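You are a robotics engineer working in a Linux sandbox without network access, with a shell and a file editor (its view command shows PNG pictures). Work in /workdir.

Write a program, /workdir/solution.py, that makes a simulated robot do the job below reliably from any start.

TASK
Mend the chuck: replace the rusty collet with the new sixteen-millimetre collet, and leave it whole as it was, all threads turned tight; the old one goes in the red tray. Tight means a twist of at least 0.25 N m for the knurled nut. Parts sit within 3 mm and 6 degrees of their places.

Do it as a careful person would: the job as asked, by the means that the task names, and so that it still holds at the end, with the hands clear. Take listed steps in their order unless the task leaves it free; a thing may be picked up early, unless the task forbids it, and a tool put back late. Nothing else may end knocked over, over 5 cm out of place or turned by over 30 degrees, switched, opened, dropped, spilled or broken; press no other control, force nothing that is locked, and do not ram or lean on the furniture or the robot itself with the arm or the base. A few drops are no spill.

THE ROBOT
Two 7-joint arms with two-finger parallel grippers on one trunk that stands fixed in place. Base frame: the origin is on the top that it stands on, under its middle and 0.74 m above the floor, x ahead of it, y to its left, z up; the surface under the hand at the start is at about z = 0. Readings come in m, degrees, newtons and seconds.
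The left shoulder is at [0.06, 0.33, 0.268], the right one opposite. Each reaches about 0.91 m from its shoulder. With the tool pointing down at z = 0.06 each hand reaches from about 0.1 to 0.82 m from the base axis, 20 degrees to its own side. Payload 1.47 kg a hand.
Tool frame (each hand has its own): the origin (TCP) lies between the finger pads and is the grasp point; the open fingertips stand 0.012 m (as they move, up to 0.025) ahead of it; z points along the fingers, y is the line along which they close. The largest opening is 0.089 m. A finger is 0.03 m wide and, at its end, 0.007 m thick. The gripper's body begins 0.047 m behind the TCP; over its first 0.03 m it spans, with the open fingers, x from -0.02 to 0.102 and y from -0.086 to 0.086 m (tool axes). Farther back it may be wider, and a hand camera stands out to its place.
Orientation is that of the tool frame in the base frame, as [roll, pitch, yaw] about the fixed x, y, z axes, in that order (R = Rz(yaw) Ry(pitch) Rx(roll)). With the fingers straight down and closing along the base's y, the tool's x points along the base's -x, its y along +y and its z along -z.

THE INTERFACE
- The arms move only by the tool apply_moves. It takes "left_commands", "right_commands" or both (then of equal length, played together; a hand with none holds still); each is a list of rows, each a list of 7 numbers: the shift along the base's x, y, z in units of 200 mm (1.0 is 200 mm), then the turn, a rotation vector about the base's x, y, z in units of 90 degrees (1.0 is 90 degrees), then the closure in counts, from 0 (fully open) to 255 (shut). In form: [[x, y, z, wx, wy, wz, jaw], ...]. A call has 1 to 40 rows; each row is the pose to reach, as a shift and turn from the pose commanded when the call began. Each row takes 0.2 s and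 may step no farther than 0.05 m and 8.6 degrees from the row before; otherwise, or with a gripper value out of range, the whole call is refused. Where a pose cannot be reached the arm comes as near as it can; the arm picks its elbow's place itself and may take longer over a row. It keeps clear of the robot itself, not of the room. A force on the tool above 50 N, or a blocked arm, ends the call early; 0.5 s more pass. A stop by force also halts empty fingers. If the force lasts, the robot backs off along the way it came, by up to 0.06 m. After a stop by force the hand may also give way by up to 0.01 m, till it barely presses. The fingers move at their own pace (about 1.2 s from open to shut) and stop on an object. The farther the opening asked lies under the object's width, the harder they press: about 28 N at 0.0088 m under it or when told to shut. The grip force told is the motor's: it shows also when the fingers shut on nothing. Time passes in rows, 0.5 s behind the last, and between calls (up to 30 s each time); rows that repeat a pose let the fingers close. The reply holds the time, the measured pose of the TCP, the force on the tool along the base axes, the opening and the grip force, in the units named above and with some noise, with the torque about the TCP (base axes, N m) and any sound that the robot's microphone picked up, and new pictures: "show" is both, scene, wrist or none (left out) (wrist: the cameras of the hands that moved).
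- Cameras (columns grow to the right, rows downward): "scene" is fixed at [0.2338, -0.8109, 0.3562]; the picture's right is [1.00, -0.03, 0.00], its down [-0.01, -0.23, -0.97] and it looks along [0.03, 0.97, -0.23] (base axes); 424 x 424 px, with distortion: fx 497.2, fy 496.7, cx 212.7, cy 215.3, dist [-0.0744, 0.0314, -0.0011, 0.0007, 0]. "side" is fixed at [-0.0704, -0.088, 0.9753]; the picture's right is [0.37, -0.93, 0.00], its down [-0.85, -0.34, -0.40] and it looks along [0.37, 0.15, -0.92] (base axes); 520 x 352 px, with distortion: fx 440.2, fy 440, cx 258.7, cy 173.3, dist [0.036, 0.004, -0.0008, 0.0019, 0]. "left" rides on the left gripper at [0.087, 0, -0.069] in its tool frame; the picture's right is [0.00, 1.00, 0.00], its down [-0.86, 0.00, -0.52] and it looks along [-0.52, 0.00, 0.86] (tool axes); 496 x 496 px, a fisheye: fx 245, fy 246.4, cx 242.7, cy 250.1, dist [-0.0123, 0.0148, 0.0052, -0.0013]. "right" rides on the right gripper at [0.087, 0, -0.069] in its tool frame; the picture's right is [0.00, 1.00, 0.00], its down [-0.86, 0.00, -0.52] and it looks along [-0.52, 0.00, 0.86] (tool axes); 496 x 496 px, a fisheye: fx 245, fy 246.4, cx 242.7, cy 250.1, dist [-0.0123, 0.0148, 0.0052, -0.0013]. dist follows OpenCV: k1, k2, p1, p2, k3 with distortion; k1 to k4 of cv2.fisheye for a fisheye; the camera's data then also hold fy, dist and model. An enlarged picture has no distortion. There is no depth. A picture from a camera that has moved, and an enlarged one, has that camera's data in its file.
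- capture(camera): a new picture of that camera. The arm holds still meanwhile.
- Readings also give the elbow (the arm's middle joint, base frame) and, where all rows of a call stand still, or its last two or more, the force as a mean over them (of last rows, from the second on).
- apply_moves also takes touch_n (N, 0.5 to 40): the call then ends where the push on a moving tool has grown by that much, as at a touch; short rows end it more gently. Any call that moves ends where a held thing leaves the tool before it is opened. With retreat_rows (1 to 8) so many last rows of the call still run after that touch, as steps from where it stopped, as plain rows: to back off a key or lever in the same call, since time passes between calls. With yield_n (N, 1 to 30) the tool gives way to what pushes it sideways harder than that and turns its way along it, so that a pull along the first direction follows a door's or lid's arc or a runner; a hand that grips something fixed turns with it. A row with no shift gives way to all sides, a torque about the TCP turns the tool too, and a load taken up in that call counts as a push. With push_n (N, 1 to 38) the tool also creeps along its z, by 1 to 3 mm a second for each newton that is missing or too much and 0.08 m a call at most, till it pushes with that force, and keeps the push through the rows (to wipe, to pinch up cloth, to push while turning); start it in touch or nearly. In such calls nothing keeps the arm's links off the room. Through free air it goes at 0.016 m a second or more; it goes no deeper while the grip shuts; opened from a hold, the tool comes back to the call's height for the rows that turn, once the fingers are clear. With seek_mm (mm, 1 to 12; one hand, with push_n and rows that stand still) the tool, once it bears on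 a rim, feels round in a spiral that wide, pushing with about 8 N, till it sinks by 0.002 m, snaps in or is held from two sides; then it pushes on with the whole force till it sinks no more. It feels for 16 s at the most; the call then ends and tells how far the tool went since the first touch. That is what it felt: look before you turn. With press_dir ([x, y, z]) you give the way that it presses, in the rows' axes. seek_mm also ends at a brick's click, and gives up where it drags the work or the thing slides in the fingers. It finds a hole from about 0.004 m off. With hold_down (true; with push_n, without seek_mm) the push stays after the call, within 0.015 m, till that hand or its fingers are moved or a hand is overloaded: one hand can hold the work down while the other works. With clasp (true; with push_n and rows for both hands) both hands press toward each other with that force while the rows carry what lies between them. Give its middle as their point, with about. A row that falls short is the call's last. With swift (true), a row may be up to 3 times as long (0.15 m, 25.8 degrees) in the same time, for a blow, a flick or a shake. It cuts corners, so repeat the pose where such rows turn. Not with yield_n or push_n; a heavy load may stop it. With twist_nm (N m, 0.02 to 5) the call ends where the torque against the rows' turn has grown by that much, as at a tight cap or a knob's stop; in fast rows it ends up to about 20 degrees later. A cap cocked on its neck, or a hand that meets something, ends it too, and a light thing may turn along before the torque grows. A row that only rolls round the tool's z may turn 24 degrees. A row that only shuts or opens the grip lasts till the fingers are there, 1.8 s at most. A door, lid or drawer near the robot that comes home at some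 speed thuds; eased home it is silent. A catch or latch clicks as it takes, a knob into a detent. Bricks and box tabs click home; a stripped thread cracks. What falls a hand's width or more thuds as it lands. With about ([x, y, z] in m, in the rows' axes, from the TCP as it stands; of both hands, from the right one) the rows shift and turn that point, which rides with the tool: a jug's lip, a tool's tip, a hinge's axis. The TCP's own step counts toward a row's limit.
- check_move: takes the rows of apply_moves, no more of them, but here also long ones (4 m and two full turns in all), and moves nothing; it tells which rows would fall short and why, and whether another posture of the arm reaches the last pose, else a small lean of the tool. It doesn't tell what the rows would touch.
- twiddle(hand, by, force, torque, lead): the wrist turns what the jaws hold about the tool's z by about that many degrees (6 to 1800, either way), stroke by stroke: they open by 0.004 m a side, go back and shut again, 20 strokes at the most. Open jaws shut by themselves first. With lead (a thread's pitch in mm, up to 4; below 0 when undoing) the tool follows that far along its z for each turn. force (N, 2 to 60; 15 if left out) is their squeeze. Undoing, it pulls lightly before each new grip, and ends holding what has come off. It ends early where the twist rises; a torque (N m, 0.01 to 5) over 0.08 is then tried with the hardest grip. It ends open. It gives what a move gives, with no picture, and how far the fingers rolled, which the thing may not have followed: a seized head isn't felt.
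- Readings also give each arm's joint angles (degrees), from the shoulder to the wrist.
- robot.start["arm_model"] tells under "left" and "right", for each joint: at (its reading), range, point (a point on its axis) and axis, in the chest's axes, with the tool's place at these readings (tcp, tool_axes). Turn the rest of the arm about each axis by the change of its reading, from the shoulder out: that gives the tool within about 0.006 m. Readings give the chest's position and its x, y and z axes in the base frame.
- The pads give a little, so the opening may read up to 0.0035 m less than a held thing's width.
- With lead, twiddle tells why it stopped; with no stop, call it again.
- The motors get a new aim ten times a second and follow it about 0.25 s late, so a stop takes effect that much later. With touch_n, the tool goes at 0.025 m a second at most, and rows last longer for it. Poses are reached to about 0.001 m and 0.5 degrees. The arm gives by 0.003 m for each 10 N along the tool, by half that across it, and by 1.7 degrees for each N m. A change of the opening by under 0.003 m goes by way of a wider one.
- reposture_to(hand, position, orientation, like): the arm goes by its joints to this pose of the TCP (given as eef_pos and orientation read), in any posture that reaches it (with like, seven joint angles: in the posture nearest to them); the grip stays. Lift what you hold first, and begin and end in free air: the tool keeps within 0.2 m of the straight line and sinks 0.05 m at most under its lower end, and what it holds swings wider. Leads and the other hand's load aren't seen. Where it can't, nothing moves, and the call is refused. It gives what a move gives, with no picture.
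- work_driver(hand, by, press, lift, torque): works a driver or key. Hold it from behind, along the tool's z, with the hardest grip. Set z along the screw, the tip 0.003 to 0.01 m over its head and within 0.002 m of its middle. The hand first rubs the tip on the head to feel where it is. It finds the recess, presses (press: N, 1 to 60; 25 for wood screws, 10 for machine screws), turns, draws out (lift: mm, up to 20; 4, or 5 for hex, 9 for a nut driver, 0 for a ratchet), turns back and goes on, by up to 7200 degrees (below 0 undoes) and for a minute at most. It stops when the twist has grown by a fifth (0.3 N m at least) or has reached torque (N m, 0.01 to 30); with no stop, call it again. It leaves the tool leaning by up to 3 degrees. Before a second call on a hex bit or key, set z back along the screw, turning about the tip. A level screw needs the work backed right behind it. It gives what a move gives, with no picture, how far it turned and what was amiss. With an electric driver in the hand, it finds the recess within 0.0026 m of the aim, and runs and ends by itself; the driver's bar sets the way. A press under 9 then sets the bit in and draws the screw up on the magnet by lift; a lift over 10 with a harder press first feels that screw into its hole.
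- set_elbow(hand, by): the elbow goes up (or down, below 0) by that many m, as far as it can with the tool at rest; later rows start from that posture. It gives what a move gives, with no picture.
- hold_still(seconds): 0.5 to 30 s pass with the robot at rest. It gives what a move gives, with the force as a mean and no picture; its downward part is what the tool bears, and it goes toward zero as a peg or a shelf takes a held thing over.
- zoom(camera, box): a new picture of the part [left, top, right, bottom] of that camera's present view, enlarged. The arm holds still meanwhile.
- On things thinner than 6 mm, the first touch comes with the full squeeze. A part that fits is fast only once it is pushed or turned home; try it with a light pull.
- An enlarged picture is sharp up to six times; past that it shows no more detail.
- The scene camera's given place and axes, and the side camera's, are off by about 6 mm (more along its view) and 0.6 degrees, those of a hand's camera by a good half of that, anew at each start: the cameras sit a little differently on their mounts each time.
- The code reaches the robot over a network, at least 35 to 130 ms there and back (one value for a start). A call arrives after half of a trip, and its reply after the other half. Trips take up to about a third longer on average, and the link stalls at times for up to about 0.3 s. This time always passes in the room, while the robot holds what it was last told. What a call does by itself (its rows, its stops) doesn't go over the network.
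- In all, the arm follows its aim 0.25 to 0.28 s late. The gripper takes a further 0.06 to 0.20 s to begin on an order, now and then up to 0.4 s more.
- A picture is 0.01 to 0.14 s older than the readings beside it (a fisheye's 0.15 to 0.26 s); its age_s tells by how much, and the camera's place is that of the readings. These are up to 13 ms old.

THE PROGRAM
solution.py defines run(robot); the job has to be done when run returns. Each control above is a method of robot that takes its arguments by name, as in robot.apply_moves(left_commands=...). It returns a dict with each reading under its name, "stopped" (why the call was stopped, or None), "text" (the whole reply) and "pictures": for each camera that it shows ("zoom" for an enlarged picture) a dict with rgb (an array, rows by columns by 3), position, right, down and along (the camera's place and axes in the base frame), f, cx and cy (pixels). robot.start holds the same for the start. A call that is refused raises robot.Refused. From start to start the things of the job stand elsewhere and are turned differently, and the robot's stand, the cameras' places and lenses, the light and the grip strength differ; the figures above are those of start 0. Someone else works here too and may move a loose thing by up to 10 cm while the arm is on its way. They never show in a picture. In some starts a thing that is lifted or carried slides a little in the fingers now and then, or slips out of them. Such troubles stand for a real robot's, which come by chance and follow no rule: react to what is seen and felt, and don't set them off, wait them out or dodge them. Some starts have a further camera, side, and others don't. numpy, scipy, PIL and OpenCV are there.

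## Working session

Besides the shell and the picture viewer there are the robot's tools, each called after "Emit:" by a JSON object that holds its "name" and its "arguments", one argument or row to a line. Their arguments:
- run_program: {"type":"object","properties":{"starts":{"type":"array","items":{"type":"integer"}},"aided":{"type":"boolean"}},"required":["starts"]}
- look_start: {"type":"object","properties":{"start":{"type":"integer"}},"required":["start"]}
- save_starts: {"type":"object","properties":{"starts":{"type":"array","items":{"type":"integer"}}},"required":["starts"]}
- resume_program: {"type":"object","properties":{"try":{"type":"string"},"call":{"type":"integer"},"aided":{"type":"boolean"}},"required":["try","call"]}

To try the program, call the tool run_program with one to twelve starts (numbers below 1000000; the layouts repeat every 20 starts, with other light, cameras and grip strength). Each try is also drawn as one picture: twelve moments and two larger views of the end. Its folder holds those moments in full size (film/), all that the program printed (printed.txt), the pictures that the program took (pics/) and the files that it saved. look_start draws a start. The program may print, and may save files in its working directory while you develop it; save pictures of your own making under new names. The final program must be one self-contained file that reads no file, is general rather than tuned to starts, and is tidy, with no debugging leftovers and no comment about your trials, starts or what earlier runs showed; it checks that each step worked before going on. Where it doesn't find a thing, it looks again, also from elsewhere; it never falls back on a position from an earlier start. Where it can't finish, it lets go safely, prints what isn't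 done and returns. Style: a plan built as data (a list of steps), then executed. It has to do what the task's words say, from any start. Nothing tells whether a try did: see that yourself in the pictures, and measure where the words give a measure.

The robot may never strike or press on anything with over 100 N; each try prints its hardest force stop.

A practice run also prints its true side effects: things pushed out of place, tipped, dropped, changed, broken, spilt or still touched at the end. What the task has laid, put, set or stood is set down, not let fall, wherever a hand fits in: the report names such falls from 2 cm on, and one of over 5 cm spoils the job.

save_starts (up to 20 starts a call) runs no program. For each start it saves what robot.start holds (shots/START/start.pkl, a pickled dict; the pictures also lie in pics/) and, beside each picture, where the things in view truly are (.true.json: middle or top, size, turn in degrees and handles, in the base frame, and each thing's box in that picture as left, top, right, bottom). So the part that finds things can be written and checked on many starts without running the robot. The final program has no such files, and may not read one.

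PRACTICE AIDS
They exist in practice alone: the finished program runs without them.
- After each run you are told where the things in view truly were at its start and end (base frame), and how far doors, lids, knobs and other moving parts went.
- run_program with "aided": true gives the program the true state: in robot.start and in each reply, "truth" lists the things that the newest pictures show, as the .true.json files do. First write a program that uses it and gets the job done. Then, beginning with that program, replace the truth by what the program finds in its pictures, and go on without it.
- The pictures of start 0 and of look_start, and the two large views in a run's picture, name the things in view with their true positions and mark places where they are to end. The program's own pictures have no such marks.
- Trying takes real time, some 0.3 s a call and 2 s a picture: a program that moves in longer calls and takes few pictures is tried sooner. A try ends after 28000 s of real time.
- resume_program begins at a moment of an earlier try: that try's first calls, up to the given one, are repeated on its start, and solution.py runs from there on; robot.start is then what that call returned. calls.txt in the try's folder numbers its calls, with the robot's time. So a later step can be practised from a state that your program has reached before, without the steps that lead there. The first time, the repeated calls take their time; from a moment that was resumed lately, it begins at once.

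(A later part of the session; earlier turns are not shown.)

```bash
cd /workdir && sed -n 1,520p solution.py
```

```text
"""Replace the rusty collet of the chuck by the new 16 mm collet.

The job is the list of steps in PLAN, at the end of this file. Each step is carried out, checked and, if need
be, done again. Things are found in the pictures of the hands' cameras: roughly by colour on a plan of the
table, then exactly by fitting their known outlines to enlarged pictures. A part that has slipped or been
moved is searched for and picked up however it lies.

Lengths are in metres and angles in degrees, in the robot's base frame.
"""
import math
from collections import namedtuple
from itertools import compress, product

import cv2
import numpy as np
from scipy import ndimage
from scipy.spatial.transform import Rotation

UP = np.array([0.0, 0.0, 1.0])


class Trouble(Exception):
    """A step did not go as expected."""


def unit(angle):
    """The level unit vector at this angle from the base's x."""
    return np.array([math.cos(math.radians(angle)), math.sin(math.radians(angle)), 0.0])


def bearing(vector):
    return np.degrees(np.arctan2(vector[1], vector[0]))


def tilted(tilt, heading):
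    """The upright unit vector after it is tipped by the tilt towards the heading."""
    return np.sin(np.radians(tilt)) * unit(heading) + np.cos(np.radians(tilt)) * UP


def angle_between(a, b):
    return np.degrees(np.arccos(np.clip(a @ b, -1, 1)))


def wrap(angle):
    return (angle + 180) % 360 - 180


def level(point, z=0.0):
    """The point at height z over or under this one."""
    return np.array([point[0], point[1], z])


def apart(a, b):
    """The level distance of a point, or of many, from another."""
    return np.hypot(a[..., 0] - b[0], a[..., 1] - b[1])


# ---------------------------------------------------------------- the arms

WIDEST, BACK_OFF, WRIST_BACK, ABOVE_ALL = 0.089, 0.045, 0.3, 0.38
OFF_COLUMN = 0.157               # the gripper's body comes no nearer to the axis of its own arm's column
HAND_BALLS = np.array([          # x, y, z and radius in the tool frame
    [0.087, 0.0, -0.069, 0.024], [0.055, 0.0, -0.1, 0.02],
    [0.0, 0.025, -0.1, 0.035], [0.0, -0.025, -0.1, 0.035],
    [0.0, 0.0, -0.15, 0.055], [0.0, 0.0, -0.21, 0.05], [0.0, 0.0, -0.27, 0.055]])
FINGER_BALLS = np.array([        # the same, with y counted from the pad
    [0.008, 0.004, 0.016, 0.008], [-0.008, 0.004, 0.016, 0.008],
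    [0.0, 0.008, -0.008, 0.016], [0.0, 0.02, -0.045, 0.022]])
TIPS, WRIST = [0, 4], -4         # which of an arm's balls are the fingertips and the wrist


class Pose(namedtuple("Pose", "point heading lean")):
    """A pose of the tool: its camera stands out towards the heading and dips by the lean."""

    def axes(self):
        (c, s, _), (cos, sin, _) = unit(self.heading), unit(self.lean)
        return np.array([[c * cos, s, -c * sin], [s * cos, -c, -s * sin], [-sin, 0.0, -cos]])

    def at(self, z):
        return self._replace(point=level(self.point, z))

    def shifted(self, shift):
        return self._replace(point=self.point + shift)

    def ahead(self, distance):
        """The point so far along the fingers from the TCP."""
        return self.point + distance * self.axes()[:, 2]

    def backed(self):
        """The pose from which the hand looks at a grip and goes in for it."""
        return self.shifted(BACK_OFF * tilted(self.lean / 2, self.heading))


class Link:
    """The robot with its newest readings."""

    def __init__(self, robot):
        self.robot = robot
        self.reply = dict(robot.start)
        self.knocks = 0          # how often an arm was stopped on a way that should have been free

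    def call(self, control, **arguments):
        try:
            self.reply.update(getattr(self.robot, control)(**arguments))
        except self.robot.Refused as refusal:
            raise Trouble(f"{control} was refused: {refusal}")
        return self.reply


class Chain:
    """The joints of one arm."""

    def __init__(self, start, side):
        model = start["arm_model"][side]
        chest, origin = np.array(start["chest axes"]), np.array(start["chest position"])
        self.zero = np.array(model["at"])
        self.points = np.array(model["point"]) @ chest + origin
        self.axes = np.array(model["axis"]) @ chest
        self.tcp = np.array(model["tcp"]) @ chest + origin
        self.tool = (np.array(model["tool_axes"]) @ chest).T

    def forward(self, angles):
        """For each row of joint angles the tool's place and axes, and a point on and the axis of each joint."""
        whole, shift, points, axes = np.tile(np.eye(3), (len(angles), 1, 1)), 0.0, [], []
        for angle, point, axis in zip((angles - self.zero).T, self.points, self.axes):
            points.append(whole @ point + shift)
            axes.append(whole @ axis)
            whole = whole @ Rotation.from_rotvec(np.outer(angle, axis), degrees=True).as_matrix()
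            shift = points[-1] - whole @ point
        return whole @ self.tcp + shift, whole @ self.tool, np.stack(points, 1), np.stack(axes, 1)

    def inverse(self, poses, guesses):
        """Joint angles for each pose, with the third joint as in its guess; NaN where there are none."""
        places, goals = np.array([pose.point for pose in poses]), np.array([pose.axes() for pose in poses])
        angles, free, open_rows = np.array(guesses, float), [0, 1, 3, 4, 5, 6], np.arange(len(poses))
        for _ in range(16):
            tcp, tool, points, axes = self.forward(angles[open_rows])
            turn = Rotation.from_matrix(goals[open_rows] @ tool.swapaxes(1, 2)).as_rotvec()
            error = np.hstack([places[open_rows] - tcp, 0.3 * turn])[..., None]
            slope = np.dstack([np.cross(axes, tcp[:, None] - points), 0.3 * axes])[:, free]
            step = np.degrees(np.linalg.solve(slope @ slope.swapaxes(1, 2) + 1e-4 * np.eye(6), slope @ error))[..., 0]
            angles[np.ix_(open_rows, free)] += step * 25 / np.abs(step).max(1, keepdims=True).clip(min=25)
            open_rows = open_rows[np.abs(error).max((1, 2)) > 5e-4]
            if not len(open_rows):
                break
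        angles[open_rows] = np.nan
        return angles


class Arm:
    """One arm with its gripper and camera. It always works with the elbow over its column."""

    def __init__(self, link, side):
        self.link, self.side = link, side
        self.sign = 1 if side == "right" else -1
        self.chain = Chain(link.reply, side)
        self.base = level(self.chain.points[0])
        self.opening = WIDEST

    def read(self, name):
        return np.array(self.link.reply[f"{self.side}_{name}"], float)

    def axes(self):
        return Rotation.from_euler("xyz", self.read("orientation"), degrees=True).as_matrix()

    def pose(self):
        x, y, z = self.axes().T
        return Pose(self.read("eef_pos"), bearing([-y[1], y[0]]), np.degrees(np.arctan2(-x[2], -z[2])))

    def gap(self):
        return float(self.read("finger_gap"))

    def outward(self, point):
        """The direction from the arm's column to the point."""
        return bearing(point - self.base)

    def inward(self, point):
        """The same, counted towards the other arm."""
        return self.sign * self.outward(point)

    def postures(self, poses):
        """The joint angles for each pose, and whether the arm reaches it with ease."""
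        outward = np.array([self.outward(pose.point) for pose in poses])
        wrist = -self.sign * wrap([pose.heading for pose in poses] - outward)
        flat = np.array([max(-pose.lean, 0) / 60 for pose in poses])     # a flat hand needs the elbow's help
        elbow = 35 * flat * np.sin(np.radians(wrist))
        guesses = np.broadcast_arrays(self.sign * outward - elbow, 0, elbow, 130, 0, 50, wrist)
        angles = self.chain.inverse(poses, np.transpose(guesses))
        within = (angles[:, [1, 3, 4, 5]] > (-42, 40, -100, -80)) & (angles[:, [1, 3, 4, 5]] < (100, 174, 100, 180))
        return angles, within.all(1) & (np.abs(angles[:, 6]) < 142 + 24 * flat)

    def reaches(self, poses):
        roomy = [apart(pose.ahead(-0.1), self.base) > OFF_COLUMN for pose in poses]
        return self.postures(poses)[1] & roomy

    def elbows(self, poses):
        return self.chain.forward(np.nan_to_num(self.postures(poses)[0]))[2][:, 3]

    def balls(self, poses, openings):
        """Centres, a row for each pose, and radii of balls that fill the hand and, roughly, the forearm."""
        balls = np.vstack([FINGER_BALLS, FINGER_BALLS * [1, -1, 1, 1], HAND_BALLS])
        sides = np.repeat([0.5, -0.5, 0.0], [len(FINGER_BALLS), len(FINGER_BALLS), len(HAND_BALLS)])
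        local = balls[:, :3] + np.outer(openings, sides)[..., None] * [0, 1, 0]
        centres = np.array([[pose.point] for pose in poses]) + local @ np.array([pose.axes().T for pose in poses])
        forearm = np.linspace(centres[:, -1], level(self.base, 0.56), 6, axis=1)[:, 1:4]
        return np.hstack([centres, forearm]), np.r_[balls[:, 3], [0.05] * 3]

    def between(self, start, end, stride):
        """Poses from start to end, swinging round the column."""
        def polar(pose):
            outward = self.outward(pose.point)
            return np.array([apart(pose.point, self.base), outward, pose.point[2],
                             wrap(pose.heading - outward), pose.lean])

        a, b = polar(start), polar(end)
        reach, swing, rise, roll, lean = b - a
        length = np.linalg.norm([reach, np.radians(swing) * max(a[0], b[0]), rise])
        count = int(np.ceil(max(length / stride, np.hypot(swing + roll, lean) / 7.5, 1e-6)))
        return [Pose(self.base + r * unit(outward) + z * UP, outward + heading, lean)
                for r, outward, z, heading, lean in np.linspace(a, b, count + 1)[1:]]

    def through(self, stations, stride):
        return [pose for start, end in zip(stations, stations[1:]) for pose in self.between(start, end, stride)]

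    def play(self, rows, **options):
        """Play rows of shift and rotation vector; tells why they were stopped, if so."""
        closure = 255 * (1 - self.opening / WIDEST)
        rows = [[float(v) for v in (*np.divide(shift, 0.2), *np.divide(turn, 90), closure)]
                for shift, turn in rows]
        return self.link.call("apply_moves", **{f"{self.side}_commands": rows}, **options)["stopped"]

    def follow(self, poses, **options):
        for first in range(0, len(poses), 20):
            here, axes = self.read("eef_pos"), self.axes()
            rows = [(pose.point - here, Rotation.from_matrix(pose.axes() @ axes.T).as_rotvec(degrees=True))
                    for pose in poses[first:first + 20]]
            stopped = self.play(rows + rows[-1:], **options)
            if stopped:
                return stopped
        return None

    def move(self, *stations, stride=0.04):
        """Go through the stations in free air."""
        stopped = self.follow(self.through((self.pose(), *stations), stride))
        if stopped:
            self.link.knocks += "left the tool" not in stopped
            raise Trouble(f"the {self.side} arm was stopped: {stopped}")
        if np.linalg.norm(self.read("eef_pos") - stations[-1].point) > 0.012:
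            raise Trouble(f"the {self.side} arm fell short")

    def settle(self, pose):
        """Reach a pose near by as exactly as the arm can."""
        for _ in range(2):
            if np.linalg.norm(self.read("eef_pos") - pose.point) < 0.0007:
                return
            self.move(pose, stride=0.015)

    def feel(self, shift, force):
        """Go straight and slowly until something resists; tells whether something did."""
        shares = np.linspace(0, 1, int(np.linalg.norm(shift) / 0.004) + 2)[1:]
        return bool(self.play([(shift * share, np.zeros(3)) for share in shares], touch_n=force))

    def roll(self, angle, rise=0.0, stride=22.5, **options):
        """Turn about the upright; tells whether the twist stopped it."""
        shares = np.linspace(0, 1, int(np.ceil(abs(angle) / stride)) + 1)[1:]
        return bool(self.play([(UP * rise * share, UP * angle * share) for share in shares], **options))

    def set_fingers(self, opening):
        self.opening = opening
        self.play([(np.zeros(3), np.zeros(3))])
        return self.gap()

    def centre_elbow(self):
        """Bring the elbow back over the column if it has wandered to one side."""
        wrist = self.chain.forward(self.read("joint angles")[None])[2][0, 5]
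        if abs((self.read("elbow") - self.base) @ unit(self.outward(wrist) + 90)) > 0.045:
            self.link.call("set_elbow", hand=self.side, by=0.1)

    def is_tangled(self):
        """Whether the wrist has flipped over, where it has little room to turn."""
        return abs(self.read("joint angles")[4]) > 115

    def way_up(self):
        """Straight up; under the arm's own shoulder, outwards too."""
        point = self.read("eef_pos")
        return UP + 0.3 * (apart(point, self.base) < 0.13) * unit(self.outward(point))

    def rise(self):
        """Go up to over everything on the table."""
        rise, way = ABOVE_ALL - self.read("eef_pos")[2], self.way_up()
        if rise > 0:
            self.play([(z * way, np.zeros(3)) for z in np.linspace(0, rise, int(rise / 0.04) + 2)[1:]])

    def reposture(self, pose):
        """Swing by the joints to the easy posture for a pose high over the table."""
        self.link.call("reposture_to", hand=self.side, position=pose.point.tolist(),
                       orientation=[180.0, float(pose.lean), float(wrap(pose.heading))],
                       like=self.postures([pose])[0][0].tolist())
        if self.link.reply["stopped"]:
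            raise Trouble(f"the {self.side} arm was stopped: {self.link.reply['stopped']}")


# ---------------------------------------------------------------- pictures of the parts

Part = namedtuple("Part", (
    "name",
    "profile",       # (radius, height over its middle) from the foot up
    "holes",         # radius of the hole in its foot and in its top
    "sharp",         # which of the corners from hole to hole show as edges even inside the outline
    "slits",
    "waist",         # height over its middle where it is gripped
    "lying",         # tilt of its axis when it lies on its side
    "sure"))         # score from which a fit in a picture is trusted
NUT = Part("nut", ((0.025, -0.0135), (0.025, 0.007), (0.0211, 0.0136)), (0.02, 0.0108),
           sharp=(0, 1, 4), slits=0, waist=-0.003, lying=90, sure=0.5)
NEW_COLLET = Part("new collet", ((0.011, -0.0205), (0.012, -0.0199), (0.01615, 0.0154), (0.01285, 0.0205)),
                  (0.008, 0.008), sharp=(0, 2, 3, 4, 5), slits=6, waist=0.0154, lying=83, sure=0.8)
OLD_COLLET = NEW_COLLET._replace(name="rusty collet", sure=0.7)

# Where a part is: its middle, its axis from foot to top, and how well a picture bears that out.
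Place = namedtuple("Place", "middle axis score", defaults=(UP, 1.0))

LEVEL, NO_TURN = np.eye(3)[:2], np.zeros((0, 3))     # directions and pivots for a fit


def extent(part, cosine):
    """How far a part reaches from its middle in a direction that has this cosine with its axis."""
    return max(radius * np.sqrt(max(1 - cosine ** 2, 0)) + height * cosine for radius, height in part.profile)


def span(part, cosine=0.0):
    return extent(part, cosine) + extent(part, -cosine)


def resting(part, point, axis=UP):
    """The place of a part that rests on a level surface at this point."""
    return Place(point + extent(part, -axis[2]) * UP, axis)


def lies(place):
    return abs(place.axis[2]) < 0.9


def resting_axes(part, step=15):
    return [UP, -UP] + [tilted(part.lying, heading) for heading in range(0, 360, step)]


class View:
    """A picture of a hand camera, plain (fisheye) or enlarged (no distortion)."""

    def __init__(self, picture, shift=0.0):
        self.picture = picture
        self.position = np.array(picture["position"]) + shift
        self.axes = np.array([picture[name] for name in ("right", "down", "along")])
        self.tone = np.log(picture["rgb"].astype(np.float32) + 12)
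        self.matchers = None

    def project(self, points):
        picture = self.picture
        x, y, z = np.moveaxis((points - self.position) @ self.axes.T, -1, 0)
        if picture.get("model") == "fisheye":
            off_axis = np.hypot(x, y) + 1e-9
            angle = np.arctan2(off_axis, z)
            scale = angle * np.polyval([*picture["dist"][::-1], 1], np.minimum(angle, 1.3) ** 2) / off_axis
        else:
            scale = 1 / np.maximum(z, 1e-3)
        return np.stack([picture["f"] * scale * x + picture["cx"],
                         picture.get("fy", picture["f"]) * scale * y + picture["cy"]], -1)

    def sample(self, image, points):
        """What an image laid over the picture holds at a table of points; 0 outside."""
        return cv2.remap(image, self.project(points).astype(np.float32), None, cv2.INTER_LINEAR)

    def pixels_per_metre(self, point):
        return np.linalg.norm(self.project(point + 0.001 * self.axes[0]) - self.project(point)) / 0.001

    def in_line(self, point, z):
        """The point at height z on the line of sight through another."""
        return self.position + (point - self.position) * (z - self.position[2]) / (point[2] - self.position[2])

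    def sight_frame(self, point):
        """Two steps across the line of sight to a point, and a longer one along it."""
        sight = (point - self.position) / np.linalg.norm(point - self.position)
        return np.vstack([spokes(sight, 4)[:2], 4 * sight])


def spokes(axis, count):
    """Unit vectors spread evenly round an axis."""
    first = np.cross(axis, [0.6, 0.48, 0.64])
    first /= np.linalg.norm(first)
    angles = np.arange(count) * 2 * np.pi / count
    return np.outer(np.cos(angles), first) + np.outer(np.sin(angles), np.cross(axis, first))


def corners_of(part):
    """A part's profile from the hole in its foot round to the hole in its top."""
    return np.array([(part.holes[0], part.profile[0][1]), *part.profile, (part.holes[1], part.profile[-1][1])])


def edges_of(part, middle, axis, eye):
    """Points on a part's outline and sharp edges as seen from the eye, and the edges' directions."""
    out, corners = spokes(axis, 48), corners_of(part)
    rings = [middle + radius * out + height * axis for radius, height in corners]
    hidden = np.zeros(len(out), bool)
    points, directions, facing = [], [], [hidden]
    for low, high, (dr, dh) in zip(rings, rings[1:], np.diff(corners, axis=0)):
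        facing.append(np.sum((dh * out - dr * axis) * (eye - low), axis=1) > 0)
        for limb in np.flatnonzero(facing[-1] != np.roll(facing[-1], 1)):
            for height in np.arange(0.002, dh, 0.0025):
                points.append(low[limb] + height / dh * (high[limb] - low[limb]))
                directions.append((high[limb] - low[limb]) / np.hypot(dr, dh))
    for number, (ring, below, above) in enumerate(zip(rings, facing, facing[1:] + [hidden])):
        shown = below | above if number in part.sharp else below ^ above
        points.extend(ring[shown])
        directions.extend(np.cross(axis, out[shown]))
    return np.array(points), np.array(directions)


def slits_of(part, middle, axis, eye, turns):
    """Points along a collet's slits for so many turns about its axis, and which of them show."""
    out = spokes(axis, part.slits * turns).reshape(part.slits, turns, 3)
    corners, points, shown = corners_of(part)[2:], [], []
    for (radius, height), (dr, dh), shares in zip(corners, np.diff(corners, axis=0),
                                                  ((0.35, 0.55, 0.75, 0.92), (0.25, 0.75), (0.25, 0.75))):
        for share in shares:
            points.append(middle + (radius + share * dr) * out + (height + share * dh) * axis)
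            sight = (eye - points[-1]) / np.linalg.norm(eye - middle)
            shown.append(np.sum((dh * out - dr * axis) * sight, axis=-1) > 0.1 * np.hypot(dr, dh))
    return np.vstack(points), np.vstack(shown)


class Matcher:
    """Rates how well a part's edges and slits lie on those in an enlarged picture."""

    def __init__(self, view, near, blur):
        self.position, picture = view.position, view.picture
        self.pinhole = np.array([[picture["f"], 0, picture["cx"]],
                                 [0, picture.get("fy", picture["f"]), picture["cy"]], [0, 0, 1]]) @ view.axes
        scale = view.pixels_per_metre(near)
        sigma = np.clip(blur * scale, 1.0, 12.0)
        smooth = cv2.GaussianBlur(view.tone, (0, 0), sigma)
        dx, dy = (cv2.Sobel(smooth, -1, *order, scale=sigma / 8) for order in ((1, 0), (0, 1)))
        xx, yy, xy = (np.einsum("ijk,ijk->ij", a, b) for a, b in ((dx, dx), (dy, dy), (dx, dy)))
        self.edges = np.dstack([yy - xx, -2 * xy]) / (np.sqrt(xx + yy) + 0.03)[..., None] ** 2
        grey = cv2.GaussianBlur(view.tone.mean(2), (0, 0), max(0.7, 0.00015 * scale))
        disc = cv2.getStructuringElement(cv2.MORPH_ELLIPSE, (2 * int(min(0.0008 * scale, 12)) + 3,) * 2)
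        dark = cv2.morphologyEx(grey, cv2.MORPH_BLACKHAT, disc)
        self.slits = cv2.GaussianBlur(dark ** 2 / (dark ** 2 + 0.07 ** 2), (0, 0), sigma) * max(1.0, blur / 0.0004)
        self.turns = int(0.01 / max(blur, 0.0003))

    def sample(self, image, points, shifts):
        """What an image holds at some points, in one row for each shift of them."""
        seen, moved = (np.float32(self.pinhole @ vectors.T) for vectors in (points - self.position, shifts))
        u, v, depth = moved[:, :, None] + seen[:, None]
        return cv2.remap(image, u / depth, v / depth, cv2.INTER_LINEAR).reshape(len(shifts), -1)

    def rate_edges(self, points, directions, shifts):
        (u, v, depth), (du, dv, deeper) = self.pinhole @ (points - self.position).T, self.pinhole @ directions.T
        twice = 2 * np.arctan2(dv * depth - v * deeper, du * depth - u * deeper)
        weights = np.float32(np.c_[np.cos(twice), np.sin(twice)]).ravel() / len(points)
        return self.sample(self.edges, points, shifts) @ weights

    def rate_slits(self, points, shown, shifts):
        """How much better the best turn of the slits matches dark lines than the others do."""
        weights = (np.nonzero(shown)[1][:, None] == np.arange(self.turns)) / np.maximum(shown.sum(0), 12)
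        by_turn = self.sample(self.slits, points[shown], shifts) @ np.float32(weights)
        return by_turn.max(1) - np.median(by_turn, axis=1)

    def rate(self, part, middle, axis, shifts):
        scores = self.rate_edges(*edges_of(part, middle, axis, self.position), shifts)
        if part.slits:
            points, shown = slits_of(part, middle, axis, self.position, self.turns)
            if shown.any():
                scores += self.rate_slits(points, shown, shifts)
        return scores


def lattice(directions, step, count):
    """Shifts of up to count steps either way along each of the directions."""
    return step * np.array(list(product(range(-count, count + 1), repeat=len(directions)))) @ directions


def best_places(matcher, part, guesses, shifts):
    """Each guess moved by the shift that suits it best; the best of them first."""
    places = []
    for middle, axis, _ in guesses:
        scores = matcher.rate(part, middle, axis, shifts)
        places.append(Place(middle + shifts[scores.argmax()], axis, float(scores.max())))
    return sorted(places, key=lambda place: -place.score)


def fit_part(view, part, guesses, reach, free=LEVEL, pivots=NO_TURN):
    """The place that suits a part best, moving the guesses along the free directions and about the pivots."""
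    view.matchers = view.matchers or [Matcher(view, guesses[0].middle, blur) for blur in (0.0008, 0.0004, 0.0002)]
    rough, fine, finest = view.matchers
    stages = [(matcher, lattice(free, step, 2), lattice(pivots, turn, 1)) for matcher, step, turn in (
        (rough, 0.0008, 6), (rough, 0.0005, 4), (fine, 0.0004, 2), (finest, 0.00017, 1))]
    if part.slits and len(free) == 2:        # seen roughly, a collet's slits also suit places beside it
        stages[2] = fine, lattice(free, 0.0004, 18), lattice(pivots, 2, 2)
    fits = []
    for fit in best_places(rough, part, guesses, lattice(free, 0.0012, int(np.ceil(reach / 0.0012))))[:3]:
        for matcher, shifts, turns in stages:
            axes = Rotation.from_rotvec(turns, degrees=True).apply(fit.axis)
            fit = best_places(matcher, part, [fit._replace(axis=axis) for axis in axes], shifts)[0]
        fits.append(fit)
    return max(fits, key=lambda fit: fit.score)


def fit_freely(view, part, guess, pivots=None):
    """A fit near a guess with its distance from the camera and its tilt (about the pivots) measured too."""
    pivots = spokes(guess.axis, 4)[:2] if pivots is None else pivots
    return fit_part(view, part, [guess], 0.002, view.sight_frame(guess.middle), pivots)


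def fit_resting(view, part, point, floors, reach):
    """The fit of a part that shows near a point and rests, one way or another, on one of these levels."""
    guesses = [Place(view.in_line(point, floor + extent(part, -axis[2])), axis)
               for floor in floors for axis in resting_axes(part)]
    return fit_part(view, part, guesses, reach, LEVEL, UP[None])
```

```bash
cd /workdir && sed -n 520,1020p solution.py
```

```text
def fit_propped(view, part, point, floor, reach, resting_fit):
    """The fit of a part that shows near a point and may lean on something."""
    axes = [tilted(tilt, heading) for tilt in (30, 55, 125, 150) for heading in range(0, 360, 30)]
    guesses = [Place(view.in_line(point, floor + extent(part, -axis[2])), axis) for axis in axes]
    starts = fit_part(view, part, guesses, reach), fit_freely(view, part, resting_fit)
    return max((fit_freely(view, part, start) for start in starts), key=lambda fit: fit.score)


def has_wide_bore(view, fit):
    """Whether the upper end of a collet that stands shows a bore of 16 mm rather than a narrower one."""
    matcher, out = Matcher(view, fit.middle, 0.0003), spokes(fit.axis, 48)
    top = fit.middle + extent(NEW_COLLET, 1) * fit.axis * np.sign(fit.axis[2])
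    shifts = lattice(spokes(fit.axis, 4)[:2], 0.0003, 1)
    *narrow, wide = (matcher.rate_edges(top + bore / 2 * out, np.cross(fit.axis, out), shifts).max()
                     for bore in (0.004, 0.006, 0.008, 0.01, 0.012, 0.016))
    return wide > 0.5 * max(narrow)


def is_dark(view, fit, white):
    """Whether the wall of the nut fitted in this picture is darker than the table."""
    wall = fit.middle + 0.022 * spokes(fit.axis, 24) + np.linspace(-0.011, 0.011, 5)[:, None, None] * fit.axis
    return np.min(white - np.median(view.sample(view.tone, wall), axis=(0, 1))) > 0.3


def is_rusty(view, fit, white):
    """Whether the collet fitted in this picture is brown, rather than bright or the tray's red."""
    core = fit.middle + 0.012 * spokes(fit.axis, 24) + np.linspace(-0.018, 0.018, 5)[:, None, None] * fit.axis
    upper = core[core[..., 2] > fit.middle[2] + 0.005]
    red, green, _ = np.median(view.sample(view.tone, upper[None])[0], axis=0) - white
    return 0.12 < red - green < 0.6


# ---------------------------------------------------------------- the table from above

CELL = 0.002
GRID = np.dstack(np.mgrid[-0.1:0.76:CELL, -0.7:0.7:CELL, 0:1])       # a point for each cell of a plan
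ON_TABLE = (GRID[..., 0] > 0.02) & (GRID[..., 0] < 0.7) & (np.abs(GRID[..., 1]) < 0.63)

Placed = namedtuple("Placed", "point yaw")

LEAFLET_HALF, LEAFLET_TOP, LEAFLET_SLOPE = (0.21, 0.097), 0.265, 0.53
LEAFLET_PRINT = (     # a height on the sheet, and where along it there is blue and bare paper
    (0.03, (-0.145, -0.065, 0.055, 0.155), (-0.195, -0.01, 0.025, 0.19)),
    (0.05, (-0.135, -0.05, 0.057, 0.155), (-0.19, -0.005, 0.025, 0.19)),
    (0.093, (0.07, 0.105, 0.14), (-0.17, -0.03, 0.02, 0.19)),
    (0.125, (), (-0.15, -0.05, 0.06, 0.15)),
    (0.17, (-0.17, -0.09), (0.07,)))
TRAY_HALF, TRAY_TOP = (0.07, 0.055), 0.032


def ramp(values, low, high):
    return np.clip((values - low) / (high - low), 0, 1)


def ring_mean(plan, inner, outer):
    """For each cell, the mean over a ring round it."""
    ticks = np.arange(-round(outer / CELL), round(outer / CELL) + 1) * CELL
    radius = np.hypot(*np.meshgrid(ticks, ticks))
    kernel = ((radius >= inner) & (radius <= outer)).astype(np.float32)
    return cv2.filter2D(plan, -1, kernel / kernel.sum(), borderType=cv2.BORDER_CONSTANT)


def peaks(plan, least, spacing=0.03):
    """The places of a plan's maxima, the highest first."""
    tops = (plan == ndimage.maximum_filter(plan, int(2 * spacing / CELL))) & (plan > least)
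    return list(GRID[tops][np.argsort(-plan[tops])])


def post_corners(point, radius, top):
    return np.vstack([level(point, z) + radius * spokes(UP, 12) for z in (0, top)])


def leaflet_corners(leaflet, foot=0.0):
    """The corners of the easel from this height up."""
    half_width, half_depth = LEAFLET_HALF
    section = [(half_depth, foot)] + [(LEAFLET_SLOPE * z - half_depth, z) for z in (foot, LEAFLET_TOP)]
    return np.array([leaflet.point + along * unit(leaflet.yaw) + depth * unit(leaflet.yaw + 90) + z * UP
                     for along in (-half_width, half_width) for depth, z in section])


class Overview(View):
    """A whole fisheye picture, with its colours measured against the table's."""

    def __init__(self, picture, shift=0.0, white=None):
        super().__init__(picture, shift)
        rows, columns = np.indices(self.tone.shape[:2])
        self.open = np.float32((np.hypot(columns - picture["cx"], rows - picture["cy"]) < 255) & (rows < 350))
        self.white = np.median(self.tone[100:300, 130:360], axis=(0, 1)) if white is None else white
        red, green, blue = np.moveaxis(cv2.GaussianBlur(self.tone - self.white, (0, 0), 0.8), -1, 0)
        self.blue = ramp(blue - red, 0.2, 0.35) * ramp(-red, 0.1, 0.3)
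        self.red = ramp(red - green, 0.5, 0.7) * ramp(blue - green, -0.25, -0.15)
        self.rust = ramp(red - green, 0.15, 0.3) * ramp(green - blue, 0.0, 0.08)
        self.black = ramp(-np.maximum(red, blue), 0.35, 0.7)
        grey = (red + green + blue) / 3
        steep = np.hypot(*(cv2.Sobel(grey, -1, *order, scale=1 / 8) for order in ((1, 0), (0, 1))))
        self.taken = np.maximum.reduce([cv2.morphologyEx(ramp(steep, 0.015, 0.04), cv2.MORPH_CLOSE, np.ones((5, 5))),
                                        ramp(np.hypot(red - green, green - blue), 0.05, 0.09), self.black])

    def hide(self, corners, margin=3):
        """Leave out the part of the picture that a convex body fills."""
        lines = np.linspace(corners[:, None], corners[None], 5).reshape(-1, 3)
        outline = cv2.convexHull(np.clip(self.project(lines), -2000, 2000).astype(np.int32))
        cv2.fillConvexPoly(self.open, outline, 0)
        cv2.polylines(self.open, [outline], True, 0, 2 * margin)


def plan_of(views, quality, z, unseen=0.0):
    """A quality of the pictures as it would lie on the level z, averaged over the views."""
    seen = sum(view.sample(view.open, GRID + z * UP) for view in views)
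    total = sum(view.sample(view.open * getattr(view, quality), GRID + z * UP) for view in views)
    return np.where(seen > 0.5, total / np.maximum(seen, 0.5), np.float32(unseen))


def find_leaflet(views):
    """The leaflet's easel, by the blue drawings on its sheet."""
    margin, marks = 70, []
    for z, blue, bare in LEAFLET_PRINT:
        plan = cv2.GaussianBlur(cv2.dilate(plan_of(views, "blue", z), np.ones((3, 3))), (0, 0), 2)
        plan = np.pad(plan[::2, ::2], margin)
        depth = LEAFLET_SLOPE * z - LEAFLET_HALF[1] + 0.003
        marks += [(plan, along, depth, weight) for weight, row in ((1, blue), (-1, bare)) for along in row]
    best, found = 0.4 * sum(weight > 0 for *_, weight in marks), None
    places = GRID[::2, ::2]
    for yaw in range(-180, 180, 3):
        score = 0
        for plan, along, depth, weight in marks:
            i, j, _ = np.rint((along * unit(yaw) + depth * unit(yaw + 90)) / (2 * CELL)).astype(int) + margin
            score = score + weight * plan[i:i + places.shape[0], j:j + places.shape[1]]
        if score.max() > best:
            best, found = score.max(), Placed(places.reshape(-1, 3)[score.argmax()], yaw)
    return found


def find_chuck(views):
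    """Places where a black nut stands over a blue plate, the likeliest first."""
    return peaks(ring_mean(plan_of(views, "blue", 0.012), 0.04, 0.056)
                 * ring_mean(plan_of(views, "black", 0.088), 0.0, 0.024), 0.15)


def find_tray(views):
    """The red tray, from the view that shows it whole and most nearly from above."""
    found = []
    for view in views:
        labels, count = ndimage.label(plan_of([view], "red", TRAY_TOP * 0.6) > 0.5)
        for label in np.flatnonzero(np.bincount(labels.ravel())[1:] > 0.005 / CELL ** 2) + 1:
            middle, size, yaw = cv2.minAreaRect(GRID[labels == label][:, :2].astype(np.float32))
            misfit = np.abs(np.sort(size)[::-1] - np.multiply(TRAY_HALF, 2)).sum()
            if misfit < 0.05:
                found.append((misfit, Placed(level(middle), yaw if size[0] > size[1] else yaw + 90)))
    return min(found, key=lambda entry: entry[0])[1] if found else None


def find_blobs(views, quality, z, radius, near):
    """Places where a patch of some quality stands out from what is round it; clear ones near a point first."""
    around = ring_mean(plan_of(views, "taken", z, unseen=0.5), 2 * radius, 3.2 * radius)
    clearness = ring_mean(plan_of(views, quality, z), 0.0, radius) * (1 - 0.8 * around)
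    return peaks(ON_TABLE * clearness / (1 + (np.linalg.norm(GRID - level(near), axis=-1) / 0.4) ** 2), 0.15)


def find_changes(before, view):
    """Places where a thing as small as a part has come or gone between two pictures from one pose."""
    def detail(picture):
        plan = picture.sample(picture.tone, GRID + 0.015 * UP)
        return cv2.GaussianBlur(plan, (0, 0), 1) - cv2.GaussianBlur(plan, (0, 0), 15)

    old, new, square = detail(before), detail(view), np.ones((3, 3))
    changed = ramp(np.maximum(new - cv2.dilate(old, square), cv2.erode(old, square) - new).max(2), 0.03, 0.1)
    changed *= view.sample(view.open, GRID + 0.015 * UP)
    return peaks(ON_TABLE * (ring_mean(changed, 0.0, 0.018) - 1.5 * ring_mean(changed, 0.04, 0.06)), 0.15)

# ---------------------------------------------------------------- what stands in the way

NUT_HOME, NUT_LOOSE, COLLET_HOME = 0.083, 0.087, 0.0715         # heights of their middles on the chuck
SOCKET_RIM, COLLET_TOP, NUT_TOP = 0.078, 0.092, 0.101
PLATE_RADIUS, PLATE_TOP, TRAY_FLOOR, BLOCK_TOP, CLUTTER_TOP = 0.078, 0.01, 0.004, 0.02, 0.05
FLANGE_POST, SPINDLE_RADIUS = (0.042, 0.042), 0.026             # a post is a radius and a top
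MAST_POSTS = (((0.0, 0.0), 0.045, 0.1), ((0.05, 0.0), 0.035, 0.11), ((-0.01, 0.0), 0.03, 1.0))
OWN_COLUMN, OTHER_COLUMN = (0.068, 0.35), (0.11, 0.7)
FENCE = ((0, 0.58), (90, 0.48), (135, 0.21), (180, 0.0), (270, 0.55), (315, 0.57))     # bearing and distance
FENCE_TO_WALL = 0.11                                            # at the least
ELBOW_FENCE = 0.455                                             # along y


def prism_distance(aside, above):
    """The distance from an upright prism, given how far a point is beside it and over it."""
    return np.hypot(np.maximum(aside, 0), np.maximum(above, 0)) + np.minimum(np.maximum(aside, above), 0)


def beside_box(points, placed, half):
    along, across = ((points - placed.point) @ unit(placed.yaw + turn) for turn in (0, 90))
    return prism_distance(np.abs(along) - half[0], np.abs(across) - half[1])


def signed_distance(taken):
    return CELL * (ndimage.distance_transform_edt(~taken) - ndimage.distance_transform_edt(taken))


def cells_near(point, radius):
    return apart(GRID, point) < radius


def read_plan(plan, points):
    return ndimage.map_coordinates(plan, np.moveaxis(points - GRID[0, 0], -1, 0)[:2] / CELL, order=1, mode="nearest")


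class Bench:
    """Where the things on the table were last seen."""

    def __init__(self, arms):
        self.arms = arms
        self.chuck = self.leaflet = self.tray = None
        self.taken = np.full(GRID.shape[:2], 0.5, np.float32)    # 0 bare table, 1 not, 0.5 never seen
        self.fixtures = np.zeros_like(self.taken)                # the same for what is no part of the job
        self.clutter = self.bare = np.ones_like(self.taken)      # distance from unknown things; from the unseen too

    def on_chuck(self, point):
        return apart(point, self.chuck) < SPINDLE_RADIUS and point[2] > 0.06

    def in_tray(self, point):
        return beside_box(point, self.tray, TRAY_HALF) < -0.004 and point[2] < TRAY_TOP

    def off_leaflet(self, points):
        """How far points are outside the leaflet's easel."""
        if not self.leaflet:
            return np.ones(points.shape[:-1])
        heights, depths = points[..., 2], (points - self.leaflet.point) @ unit(self.leaflet.yaw + 90) + LEAFLET_HALF[1]
        before = (LEAFLET_SLOPE * heights - depths) / np.hypot(1, LEAFLET_SLOPE)
        return np.maximum(before, prism_distance(beside_box(points, self.leaflet, LEAFLET_HALF), heights - LEAFLET_TOP))

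    def floor(self, points):
        """The highest of the levels under some points."""
        if (apart(points, self.chuck) < PLATE_RADIUS + 0.008).any():
            return PLATE_TOP
        return TRAY_FLOOR if (beside_box(points, self.tray, TRAY_HALF) < 0).any() else 0.0

    def remember(self, view):
        """Note where a picture shows bare table, and hide the big known things in it."""
        for point, radius, top in [*MAST_POSTS, *((arm.base, *OWN_COLUMN) for arm in self.arms)]:
            view.hide(post_corners(point, radius, min(top, 0.3)))
        if self.leaflet:
            view.hide(leaflet_corners(self.leaflet), 5)
        seen = view.sample(view.open, GRID + 0.02 * UP) > 0.99
        self.taken[seen] = view.sample(view.taken, GRID + 0.02 * UP)[seen]

    def taken_but_for(self, point):
        return ndimage.median_filter(self.taken * ~cells_near(point, 0.038), 7)

    def mind_clutter(self, except_at):
        """Count what is not bare table as low clutter, but for the known things and the part at a point."""
        taken = self.taken_but_for(except_at)
        known = cells_near(self.chuck, 0.09) | (beside_box(GRID, self.tray, TRAY_HALF) < 0.025)
        self.bare = signed_distance(taken > 0.4)
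        self.clutter = signed_distance((np.maximum(taken, self.fixtures) > 0.6) & ~known)

    def clearance(self, arm, centres, radii, spindle_top):
        """How far each row of balls on an arm stays from what it must not touch, and from what it should not."""
        posts = [*MAST_POSTS, (self.chuck, *FLANGE_POST), (self.chuck, SPINDLE_RADIUS, spindle_top),
                 *((other.base, *(OWN_COLUMN if other is arm else OTHER_COLUMN)) for other in self.arms)]
        heights = centres[..., 2]
        fixed = [prism_distance(apart(centres, point) - radius, heights - top) for point, radius, top in posts]
        walls = np.abs(beside_box(centres, self.tray, TRAY_HALF) + 0.002) - 0.002
        loose = np.minimum(prism_distance(walls, heights - TRAY_TOP), self.off_leaflet(centres) - 0.008)
        brushed = loose + 0.014 * (heights < 0.045)      # fingertips may brush what gives way
        clutter = prism_distance(read_plan(self.clutter, centres), heights - CLUTTER_TOP)
        room = [limit + FENCE_TO_WALL - centres @ unit(way) for way, limit in FENCE]
        return [(np.min(things, axis=0) - radii).min(1) for things in ([*fixed, brushed], [loose, clutter, *room])]

    def bare_spots(self):
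        """Points before the robot with bare table all round, the roomy ones near the chuck first."""
        points = np.array(list(product(np.arange(0.14, 0.55, 0.02), np.arange(-0.36, 0.37, 0.02), [0.0])))
        room = np.minimum.reduce([
            np.minimum(read_plan(self.bare, points), 0.085),
            apart(points, self.chuck) - PLATE_RADIUS,
            beside_box(points, self.tray, TRAY_HALF),
            self.off_leaflet(points) - 0.02])
        order = np.argsort(0.25 * apart(points, self.chuck) - room)
        return points[order[room[order] > 0.05]]


# ---------------------------------------------------------------- how to hold a part

FINGER_TIP, FINGER_HALF, PAD = 0.0245, 0.015, 0.0153     # ahead of and beside the TCP
LEANS, DODGING_LEANS = range(-63, 36, 7), range(-35, 36, 7)
SLACK, ASIDE = 0.014, 0.01           # of the open fingers round a part; of a grip that dodges a neighbour
ALIKE = np.cos(np.radians(4))        # of two directions in which a part may be held
DETOUR = 0.06                        # the cost of setting a part down on the way


class Hold(namedtuple("Hold", "part offset slant opening")):
    """How a part sits between the fingers (its middle and axis in the tool frame), and how far they open for it."""

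    @classmethod
    def on(cls, part, axis, pose):
        """The hold on a part's waist; the pads turn its axis along them or across them."""
        slant = pose.axes().T @ axis
        opening = span(part, slant[1]) + SLACK
        diagonal = span(part, 1) / np.hypot(span(part, 1), span(part))
        slant = slant * ([0, 1, 0] if abs(slant[1]) > diagonal else [1, 0, 1])
        slant /= np.linalg.norm(slant)
        return cls(part, np.array([0, 0, PAD]) - part.waist * slant * [1, 0, 1], slant, opening)

    def gap(self):
        return span(self.part, self.slant[1])

    def fills(self, gap):
        """Whether fingers that stand so far apart can have the part between them, at its waist or its taper."""
        return -0.006 < gap - self.gap() < 0.004

    def place(self, pose):
        return Place(pose.point + pose.axes() @ self.offset, pose.axes() @ self.slant)

    def pose(self, like, middle):
        """The pose, turned like another, that has the part's middle at a point."""
        return like._replace(point=middle - like.axes() @ self.offset)

    def kept_over(self, floor, like, middle):
        """This hold, shifted if need be so that the fingertips stay over a floor."""
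        up = like.axes()[2]
        tips = self.pose(like, middle).point[2] - FINGER_TIP * abs(up[2]) - FINGER_HALF * abs(up[0])
        return self._replace(offset=self.offset - max(floor + 0.0012 - tips, 0) * up)


# One way of holding a part at a place, with the level that the fingertips must stay over.
Stance = namedtuple("Stance", "cost pose hold place floor")
Move = namedtuple("Move", "cost arm grip goal")


class Planner:
    """Chooses arms, grips and places to set a part down. Costs stand for tight room and strain."""

    def __init__(self, bench):
        self.bench = bench
        self.failed = []         # poses of grips that did not take

    def tightness(self, arm, stances):
        """For each stance how tight the room is round it and on its way in; infinite where there is none."""
        poses, clearance = [stance.pose for stance in stances], self.bench.clearance
        tops = np.array([[0.0 if self.bench.on_chuck(stance.place.middle) else NUT_TOP] for stance in stances])
        centres, radii = arm.balls(poses, [stance.hold.opening for stance in stances])
        firm, soft = clearance(arm, centres, radii, tops)
        firm_back, soft_back = clearance(arm, *arm.balls([pose.backed() for pose in poses], WIDEST), tops)
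        free = (firm > -0.003) & (firm_back > 0.004)
        for way, limit in FENCE:         # walls may stand beyond it
            out = centres @ unit(way)
            free &= out[:, WRIST] < np.maximum(limit, out[:, TIPS].mean(1) + 0.02)
        lacks = 0.02 - np.minimum(firm, firm_back), 0.015 - np.minimum(soft, soft_back)
        return np.where(free, np.maximum(lacks, 0).sum(0), np.inf)

    def ways_to_hold(self, arm, part, place, dodge):
        """All stances at a place, square on the part's waist or dodging aside or askew, with their strain."""
        middle, axis = place.middle, place.axis
        outward, reach = arm.outward(middle), apart(middle, arm.base)
        support = SOCKET_RIM if part.slits and self.bench.on_chuck(middle) else middle[2] - extent(part, -axis[2])
        headings = outward + np.arange(-135, 136, 15)
        if lies(place):
            headings = bearing(axis) + np.arange(0, 360, 22.5 if dodge else 90)
        for heading in headings if reach < 0.7 else ():
            across = unit(heading + 90)
            if 0.45 < abs(axis @ across) < 0.95 and not dodge:
                continue
            skew = dodge * np.sin(2 * np.arcsin(np.clip(axis @ across, -1, 1))) ** 2
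            fingers = middle + np.outer((-0.5, 0.5), across) * (span(part, axis @ across) + SLACK)
            floor = max(support, self.bench.floor(fingers))
            failed = [old.ahead(PAD) for old in self.failed if abs(wrap(2 * (old.heading - heading))) < 40]
            asides = -ASIDE, 0.0, ASIDE, 1.6 * part.waist * axis @ unit(heading)
            for lean, aside in product(DODGING_LEANS, asides) if dodge else product(LEANS, [0.0]):
                pose = Pose(middle, heading, lean)
                plain = Hold.on(part, axis, pose)
                hold = plain._replace(offset=plain.offset + aside * unit(heading) @ pose.axes())
                hold = hold.kept_over(floor, pose, middle)
                pose = hold.pose(pose, middle)
                doubt = sum(0.1 * np.exp(-(apart(pose.ahead(PAD), old) / 0.012) ** 2) for old in failed)
                strain = (4e-5 * abs(wrap(heading - outward)) + 4e-4 * abs(lean) + 0.1 * max(reach - 0.5, 0)
                          + 0.5 * np.linalg.norm(hold.offset - plain.offset) + 0.006 * abs(hold.slant[1]))
                if pose.ahead(-WRIST_BACK)[1] > max(abs(arm.base[1]), middle[1] + WRIST_BACK / 2):
                    strain += 2 * DETOUR     # a wrist swung out to the left throws the elbow towards the fence
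                yield Stance(strain + doubt + 0.04 * skew, pose, hold, place, floor)

    def stances(self, arm, part, places, slant=None, dodge=False):
        """For each place and slant the best stance that an arm reaches clear of things; the best first."""
        stances = [stance for place in places for stance in self.ways_to_hold(arm, part, place, dodge)
                   if slant is None or stance.hold.slant @ slant > ALIKE]
        if stances:
            stances = [stance._replace(cost=stance.cost + tight)
                       for stance, tight in zip(stances, self.tightness(arm, stances)) if tight < np.inf]
        if stances:
            poses, backed = zip(*((stance.pose, stance.pose.backed()) for stance in stances))
            elbows = arm.elbows([pose.at(0.16) for pose in backed])
            stances = compress(stances, arm.reaches(poses) & arm.reaches(backed) & (elbows[:, 1] < ELBOW_FENCE))
        best = {}
        for stance in sorted(stances, key=lambda stance: stance.cost):
            best.setdefault((id(stance.place), *stance.hold.slant.round(2)), stance)
        return list(best.values())

    def spare_places(self, part, axes, count, spacing):
        """Places on bare table, spread apart, that are easy for the arms."""
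        points = []
        for point in self.bench.bare_spots():
            if (all(apart(point, arm.base) > 0.22 for arm in self.bench.arms)
                    and all(apart(point, other) > spacing for other in points)):
                points.append(point)
        return [resting(part, point, axis) for point in points[:count] for axis in axes]

    def next_move(self, part, start, goals, arm_at_work):
        """The first move of the best way to one of the goals, by places on the table if need be; else None."""
        def stances_at(places, dodge=False):
            return {arm: self.stances(arm, part, places, dodge=dodge) for arm in self.bench.arms}

        grips, puts = stances_at([start]), stances_at(goals)
        moves = moves_between(grips, puts)
        if not any(move.cost < DETOUR for move in moves):
            places = self.spare_places(part, resting_axes(part, 45), 6, 0.1)
            stops, dodges = stances_at(places), stances_at([start] if lies(start) else [], dodge=True)
            for _ in range(3):
                onward, puts = puts, {arm: [] for arm in stops}
                for place in places:
                    here = {arm: [stance for stance in stops[arm] if stance.place is place] for arm in stops}
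                    rest = min((move.cost for move in moves_between(here, onward)), default=None)
                    for arm in here if rest is not None else ():
                        puts[arm] += [stance._replace(cost=stance.cost + DETOUR + rest) for stance in here[arm]]
                lying = {arm: [stance for stance in puts[arm] if lies(stance.place)] for arm in puts}
                moves += moves_between(grips, puts) + moves_between(dodges, lying)
        return min(moves, key=lambda move: move.cost - 0.008 * (move.arm is arm_at_work), default=None)


def moves_between(grips, puts):
    """For each arm the best pair of a grip and a stance for setting down that hold the part alike."""
    moves = []
    for arm in (arm for arm in grips if grips[arm] and puts[arm]):
        costs, slants = ([np.array([read(stance) for stance in stances[arm]]) for stances in (grips, puts)]
                         for read in (lambda stance: stance.cost, lambda stance: stance.hold.slant))
        table = np.where(slants[0] @ slants[1].T > ALIKE, np.add.outer(*costs), np.inf)
        if table.min() < np.inf:
            first, second = np.unravel_index(table.argmin(), table.shape)
            grip, put = grips[arm][first], puts[arm][second]
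            hold = grip.hold.kept_over(put.floor, put.pose, put.place.middle)
            grip = grip._replace(hold=hold, pose=hold.pose(grip.pose, grip.place.middle))
            moves.append(Move(table.min(), arm, grip, put.place))
    return moves


# ---------------------------------------------------------------- the job

PITCH, STROKE = 0.0015, 270                  # of the thread; one turn of the wrist
TIGHT, PROOFS = 0.33, 3                      # a twist in N m, and how often it has to be read
PULL, LIFT = 0.012, 0.04                     # of a held part: to try whether it is free; from and over its place
PATIENCE = 3000                              # seconds after which a failed step is not tried again
TRAVEL_HEIGHTS = (0.115, 0.15, 0.18, 0.22, 0.28, 0.35)
LOOKOUTS = (                                 # how far each arm swings towards the other for an overview
    {"left": 15, "right": 30}, {"left": 55, "right": 0}, {"left": 0, "right": 60}, {"left": -10, "right": -8})
NUT_HOLD = Hold.on(NUT, UP, Pose(None, 0, 0))


class Eye:
    """The camera on one hand."""

    def __init__(self, arm):
        self.arm = arm
        self.lens = View(arm.link.reply["pictures"][arm.side])
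        self.lens_from = arm.read("eef_pos"), arm.axes()
        self.error = np.zeros(3)     # of its mounting, in the tool frame
        self.chuck = None            # where the chuck is by this arm's readings
        self.first = None            # its first overview

    def overview(self):
        arm = self.arm
        picture = arm.link.call("capture", camera=arm.side)["pictures"][arm.side]
        view = Overview(picture, arm.axes() @ self.error, self.first and self.first.white)
        self.first = self.first or view
        for side in (-1, 1):
            finger = [(x, side * (arm.gap() / 2 + y), z) for x in (-0.016, 0.016)
                      for y, z in ((0, 0.025), (0.012, 0.025), (0, -0.04), (0.03, -0.04))]
            view.hide(arm.read("eef_pos") + np.array(finger) @ arm.axes().T)
        return view

    def close_up(self, point, size=0.1):
        """An enlarged picture of a square this wide round a point."""
        arm, (origin, axes) = self.arm, self.lens_from
        point = origin + axes @ arm.axes().T @ (point - arm.read("eef_pos"))
        side = len(self.lens.tone)
        half = np.clip(self.lens.pixels_per_metre(point) * size / 2, side / 12, side / 3)
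        middle = np.clip(self.lens.project(point), half, side - 1 - half)
        box = [int(v) for v in (*(middle - half), *(middle + half))]
        return View(arm.link.call("zoom", camera=arm.side, box=box)["pictures"]["zoom"], arm.axes() @ self.error)

    def is_collet(self, view, collet, fit):
        """Whether a fitted collet has the colour and the bore of this one."""
        return (is_rusty(view, fit, self.first.white) == (collet is OLD_COLLET)
                and (abs(fit.axis[2]) < 0.8 or has_wide_bore(view, fit)))


class Job:
    """The steps of the repair and the checks on them."""

    def __init__(self, robot):
        self.link = Link(robot)
        self.arms = self.right, self.left = Arm(self.link, "right"), Arm(self.link, "left")
        self.eyes = {arm: Eye(arm) for arm in self.arms}
        self.bench = Bench(self.arms)
```

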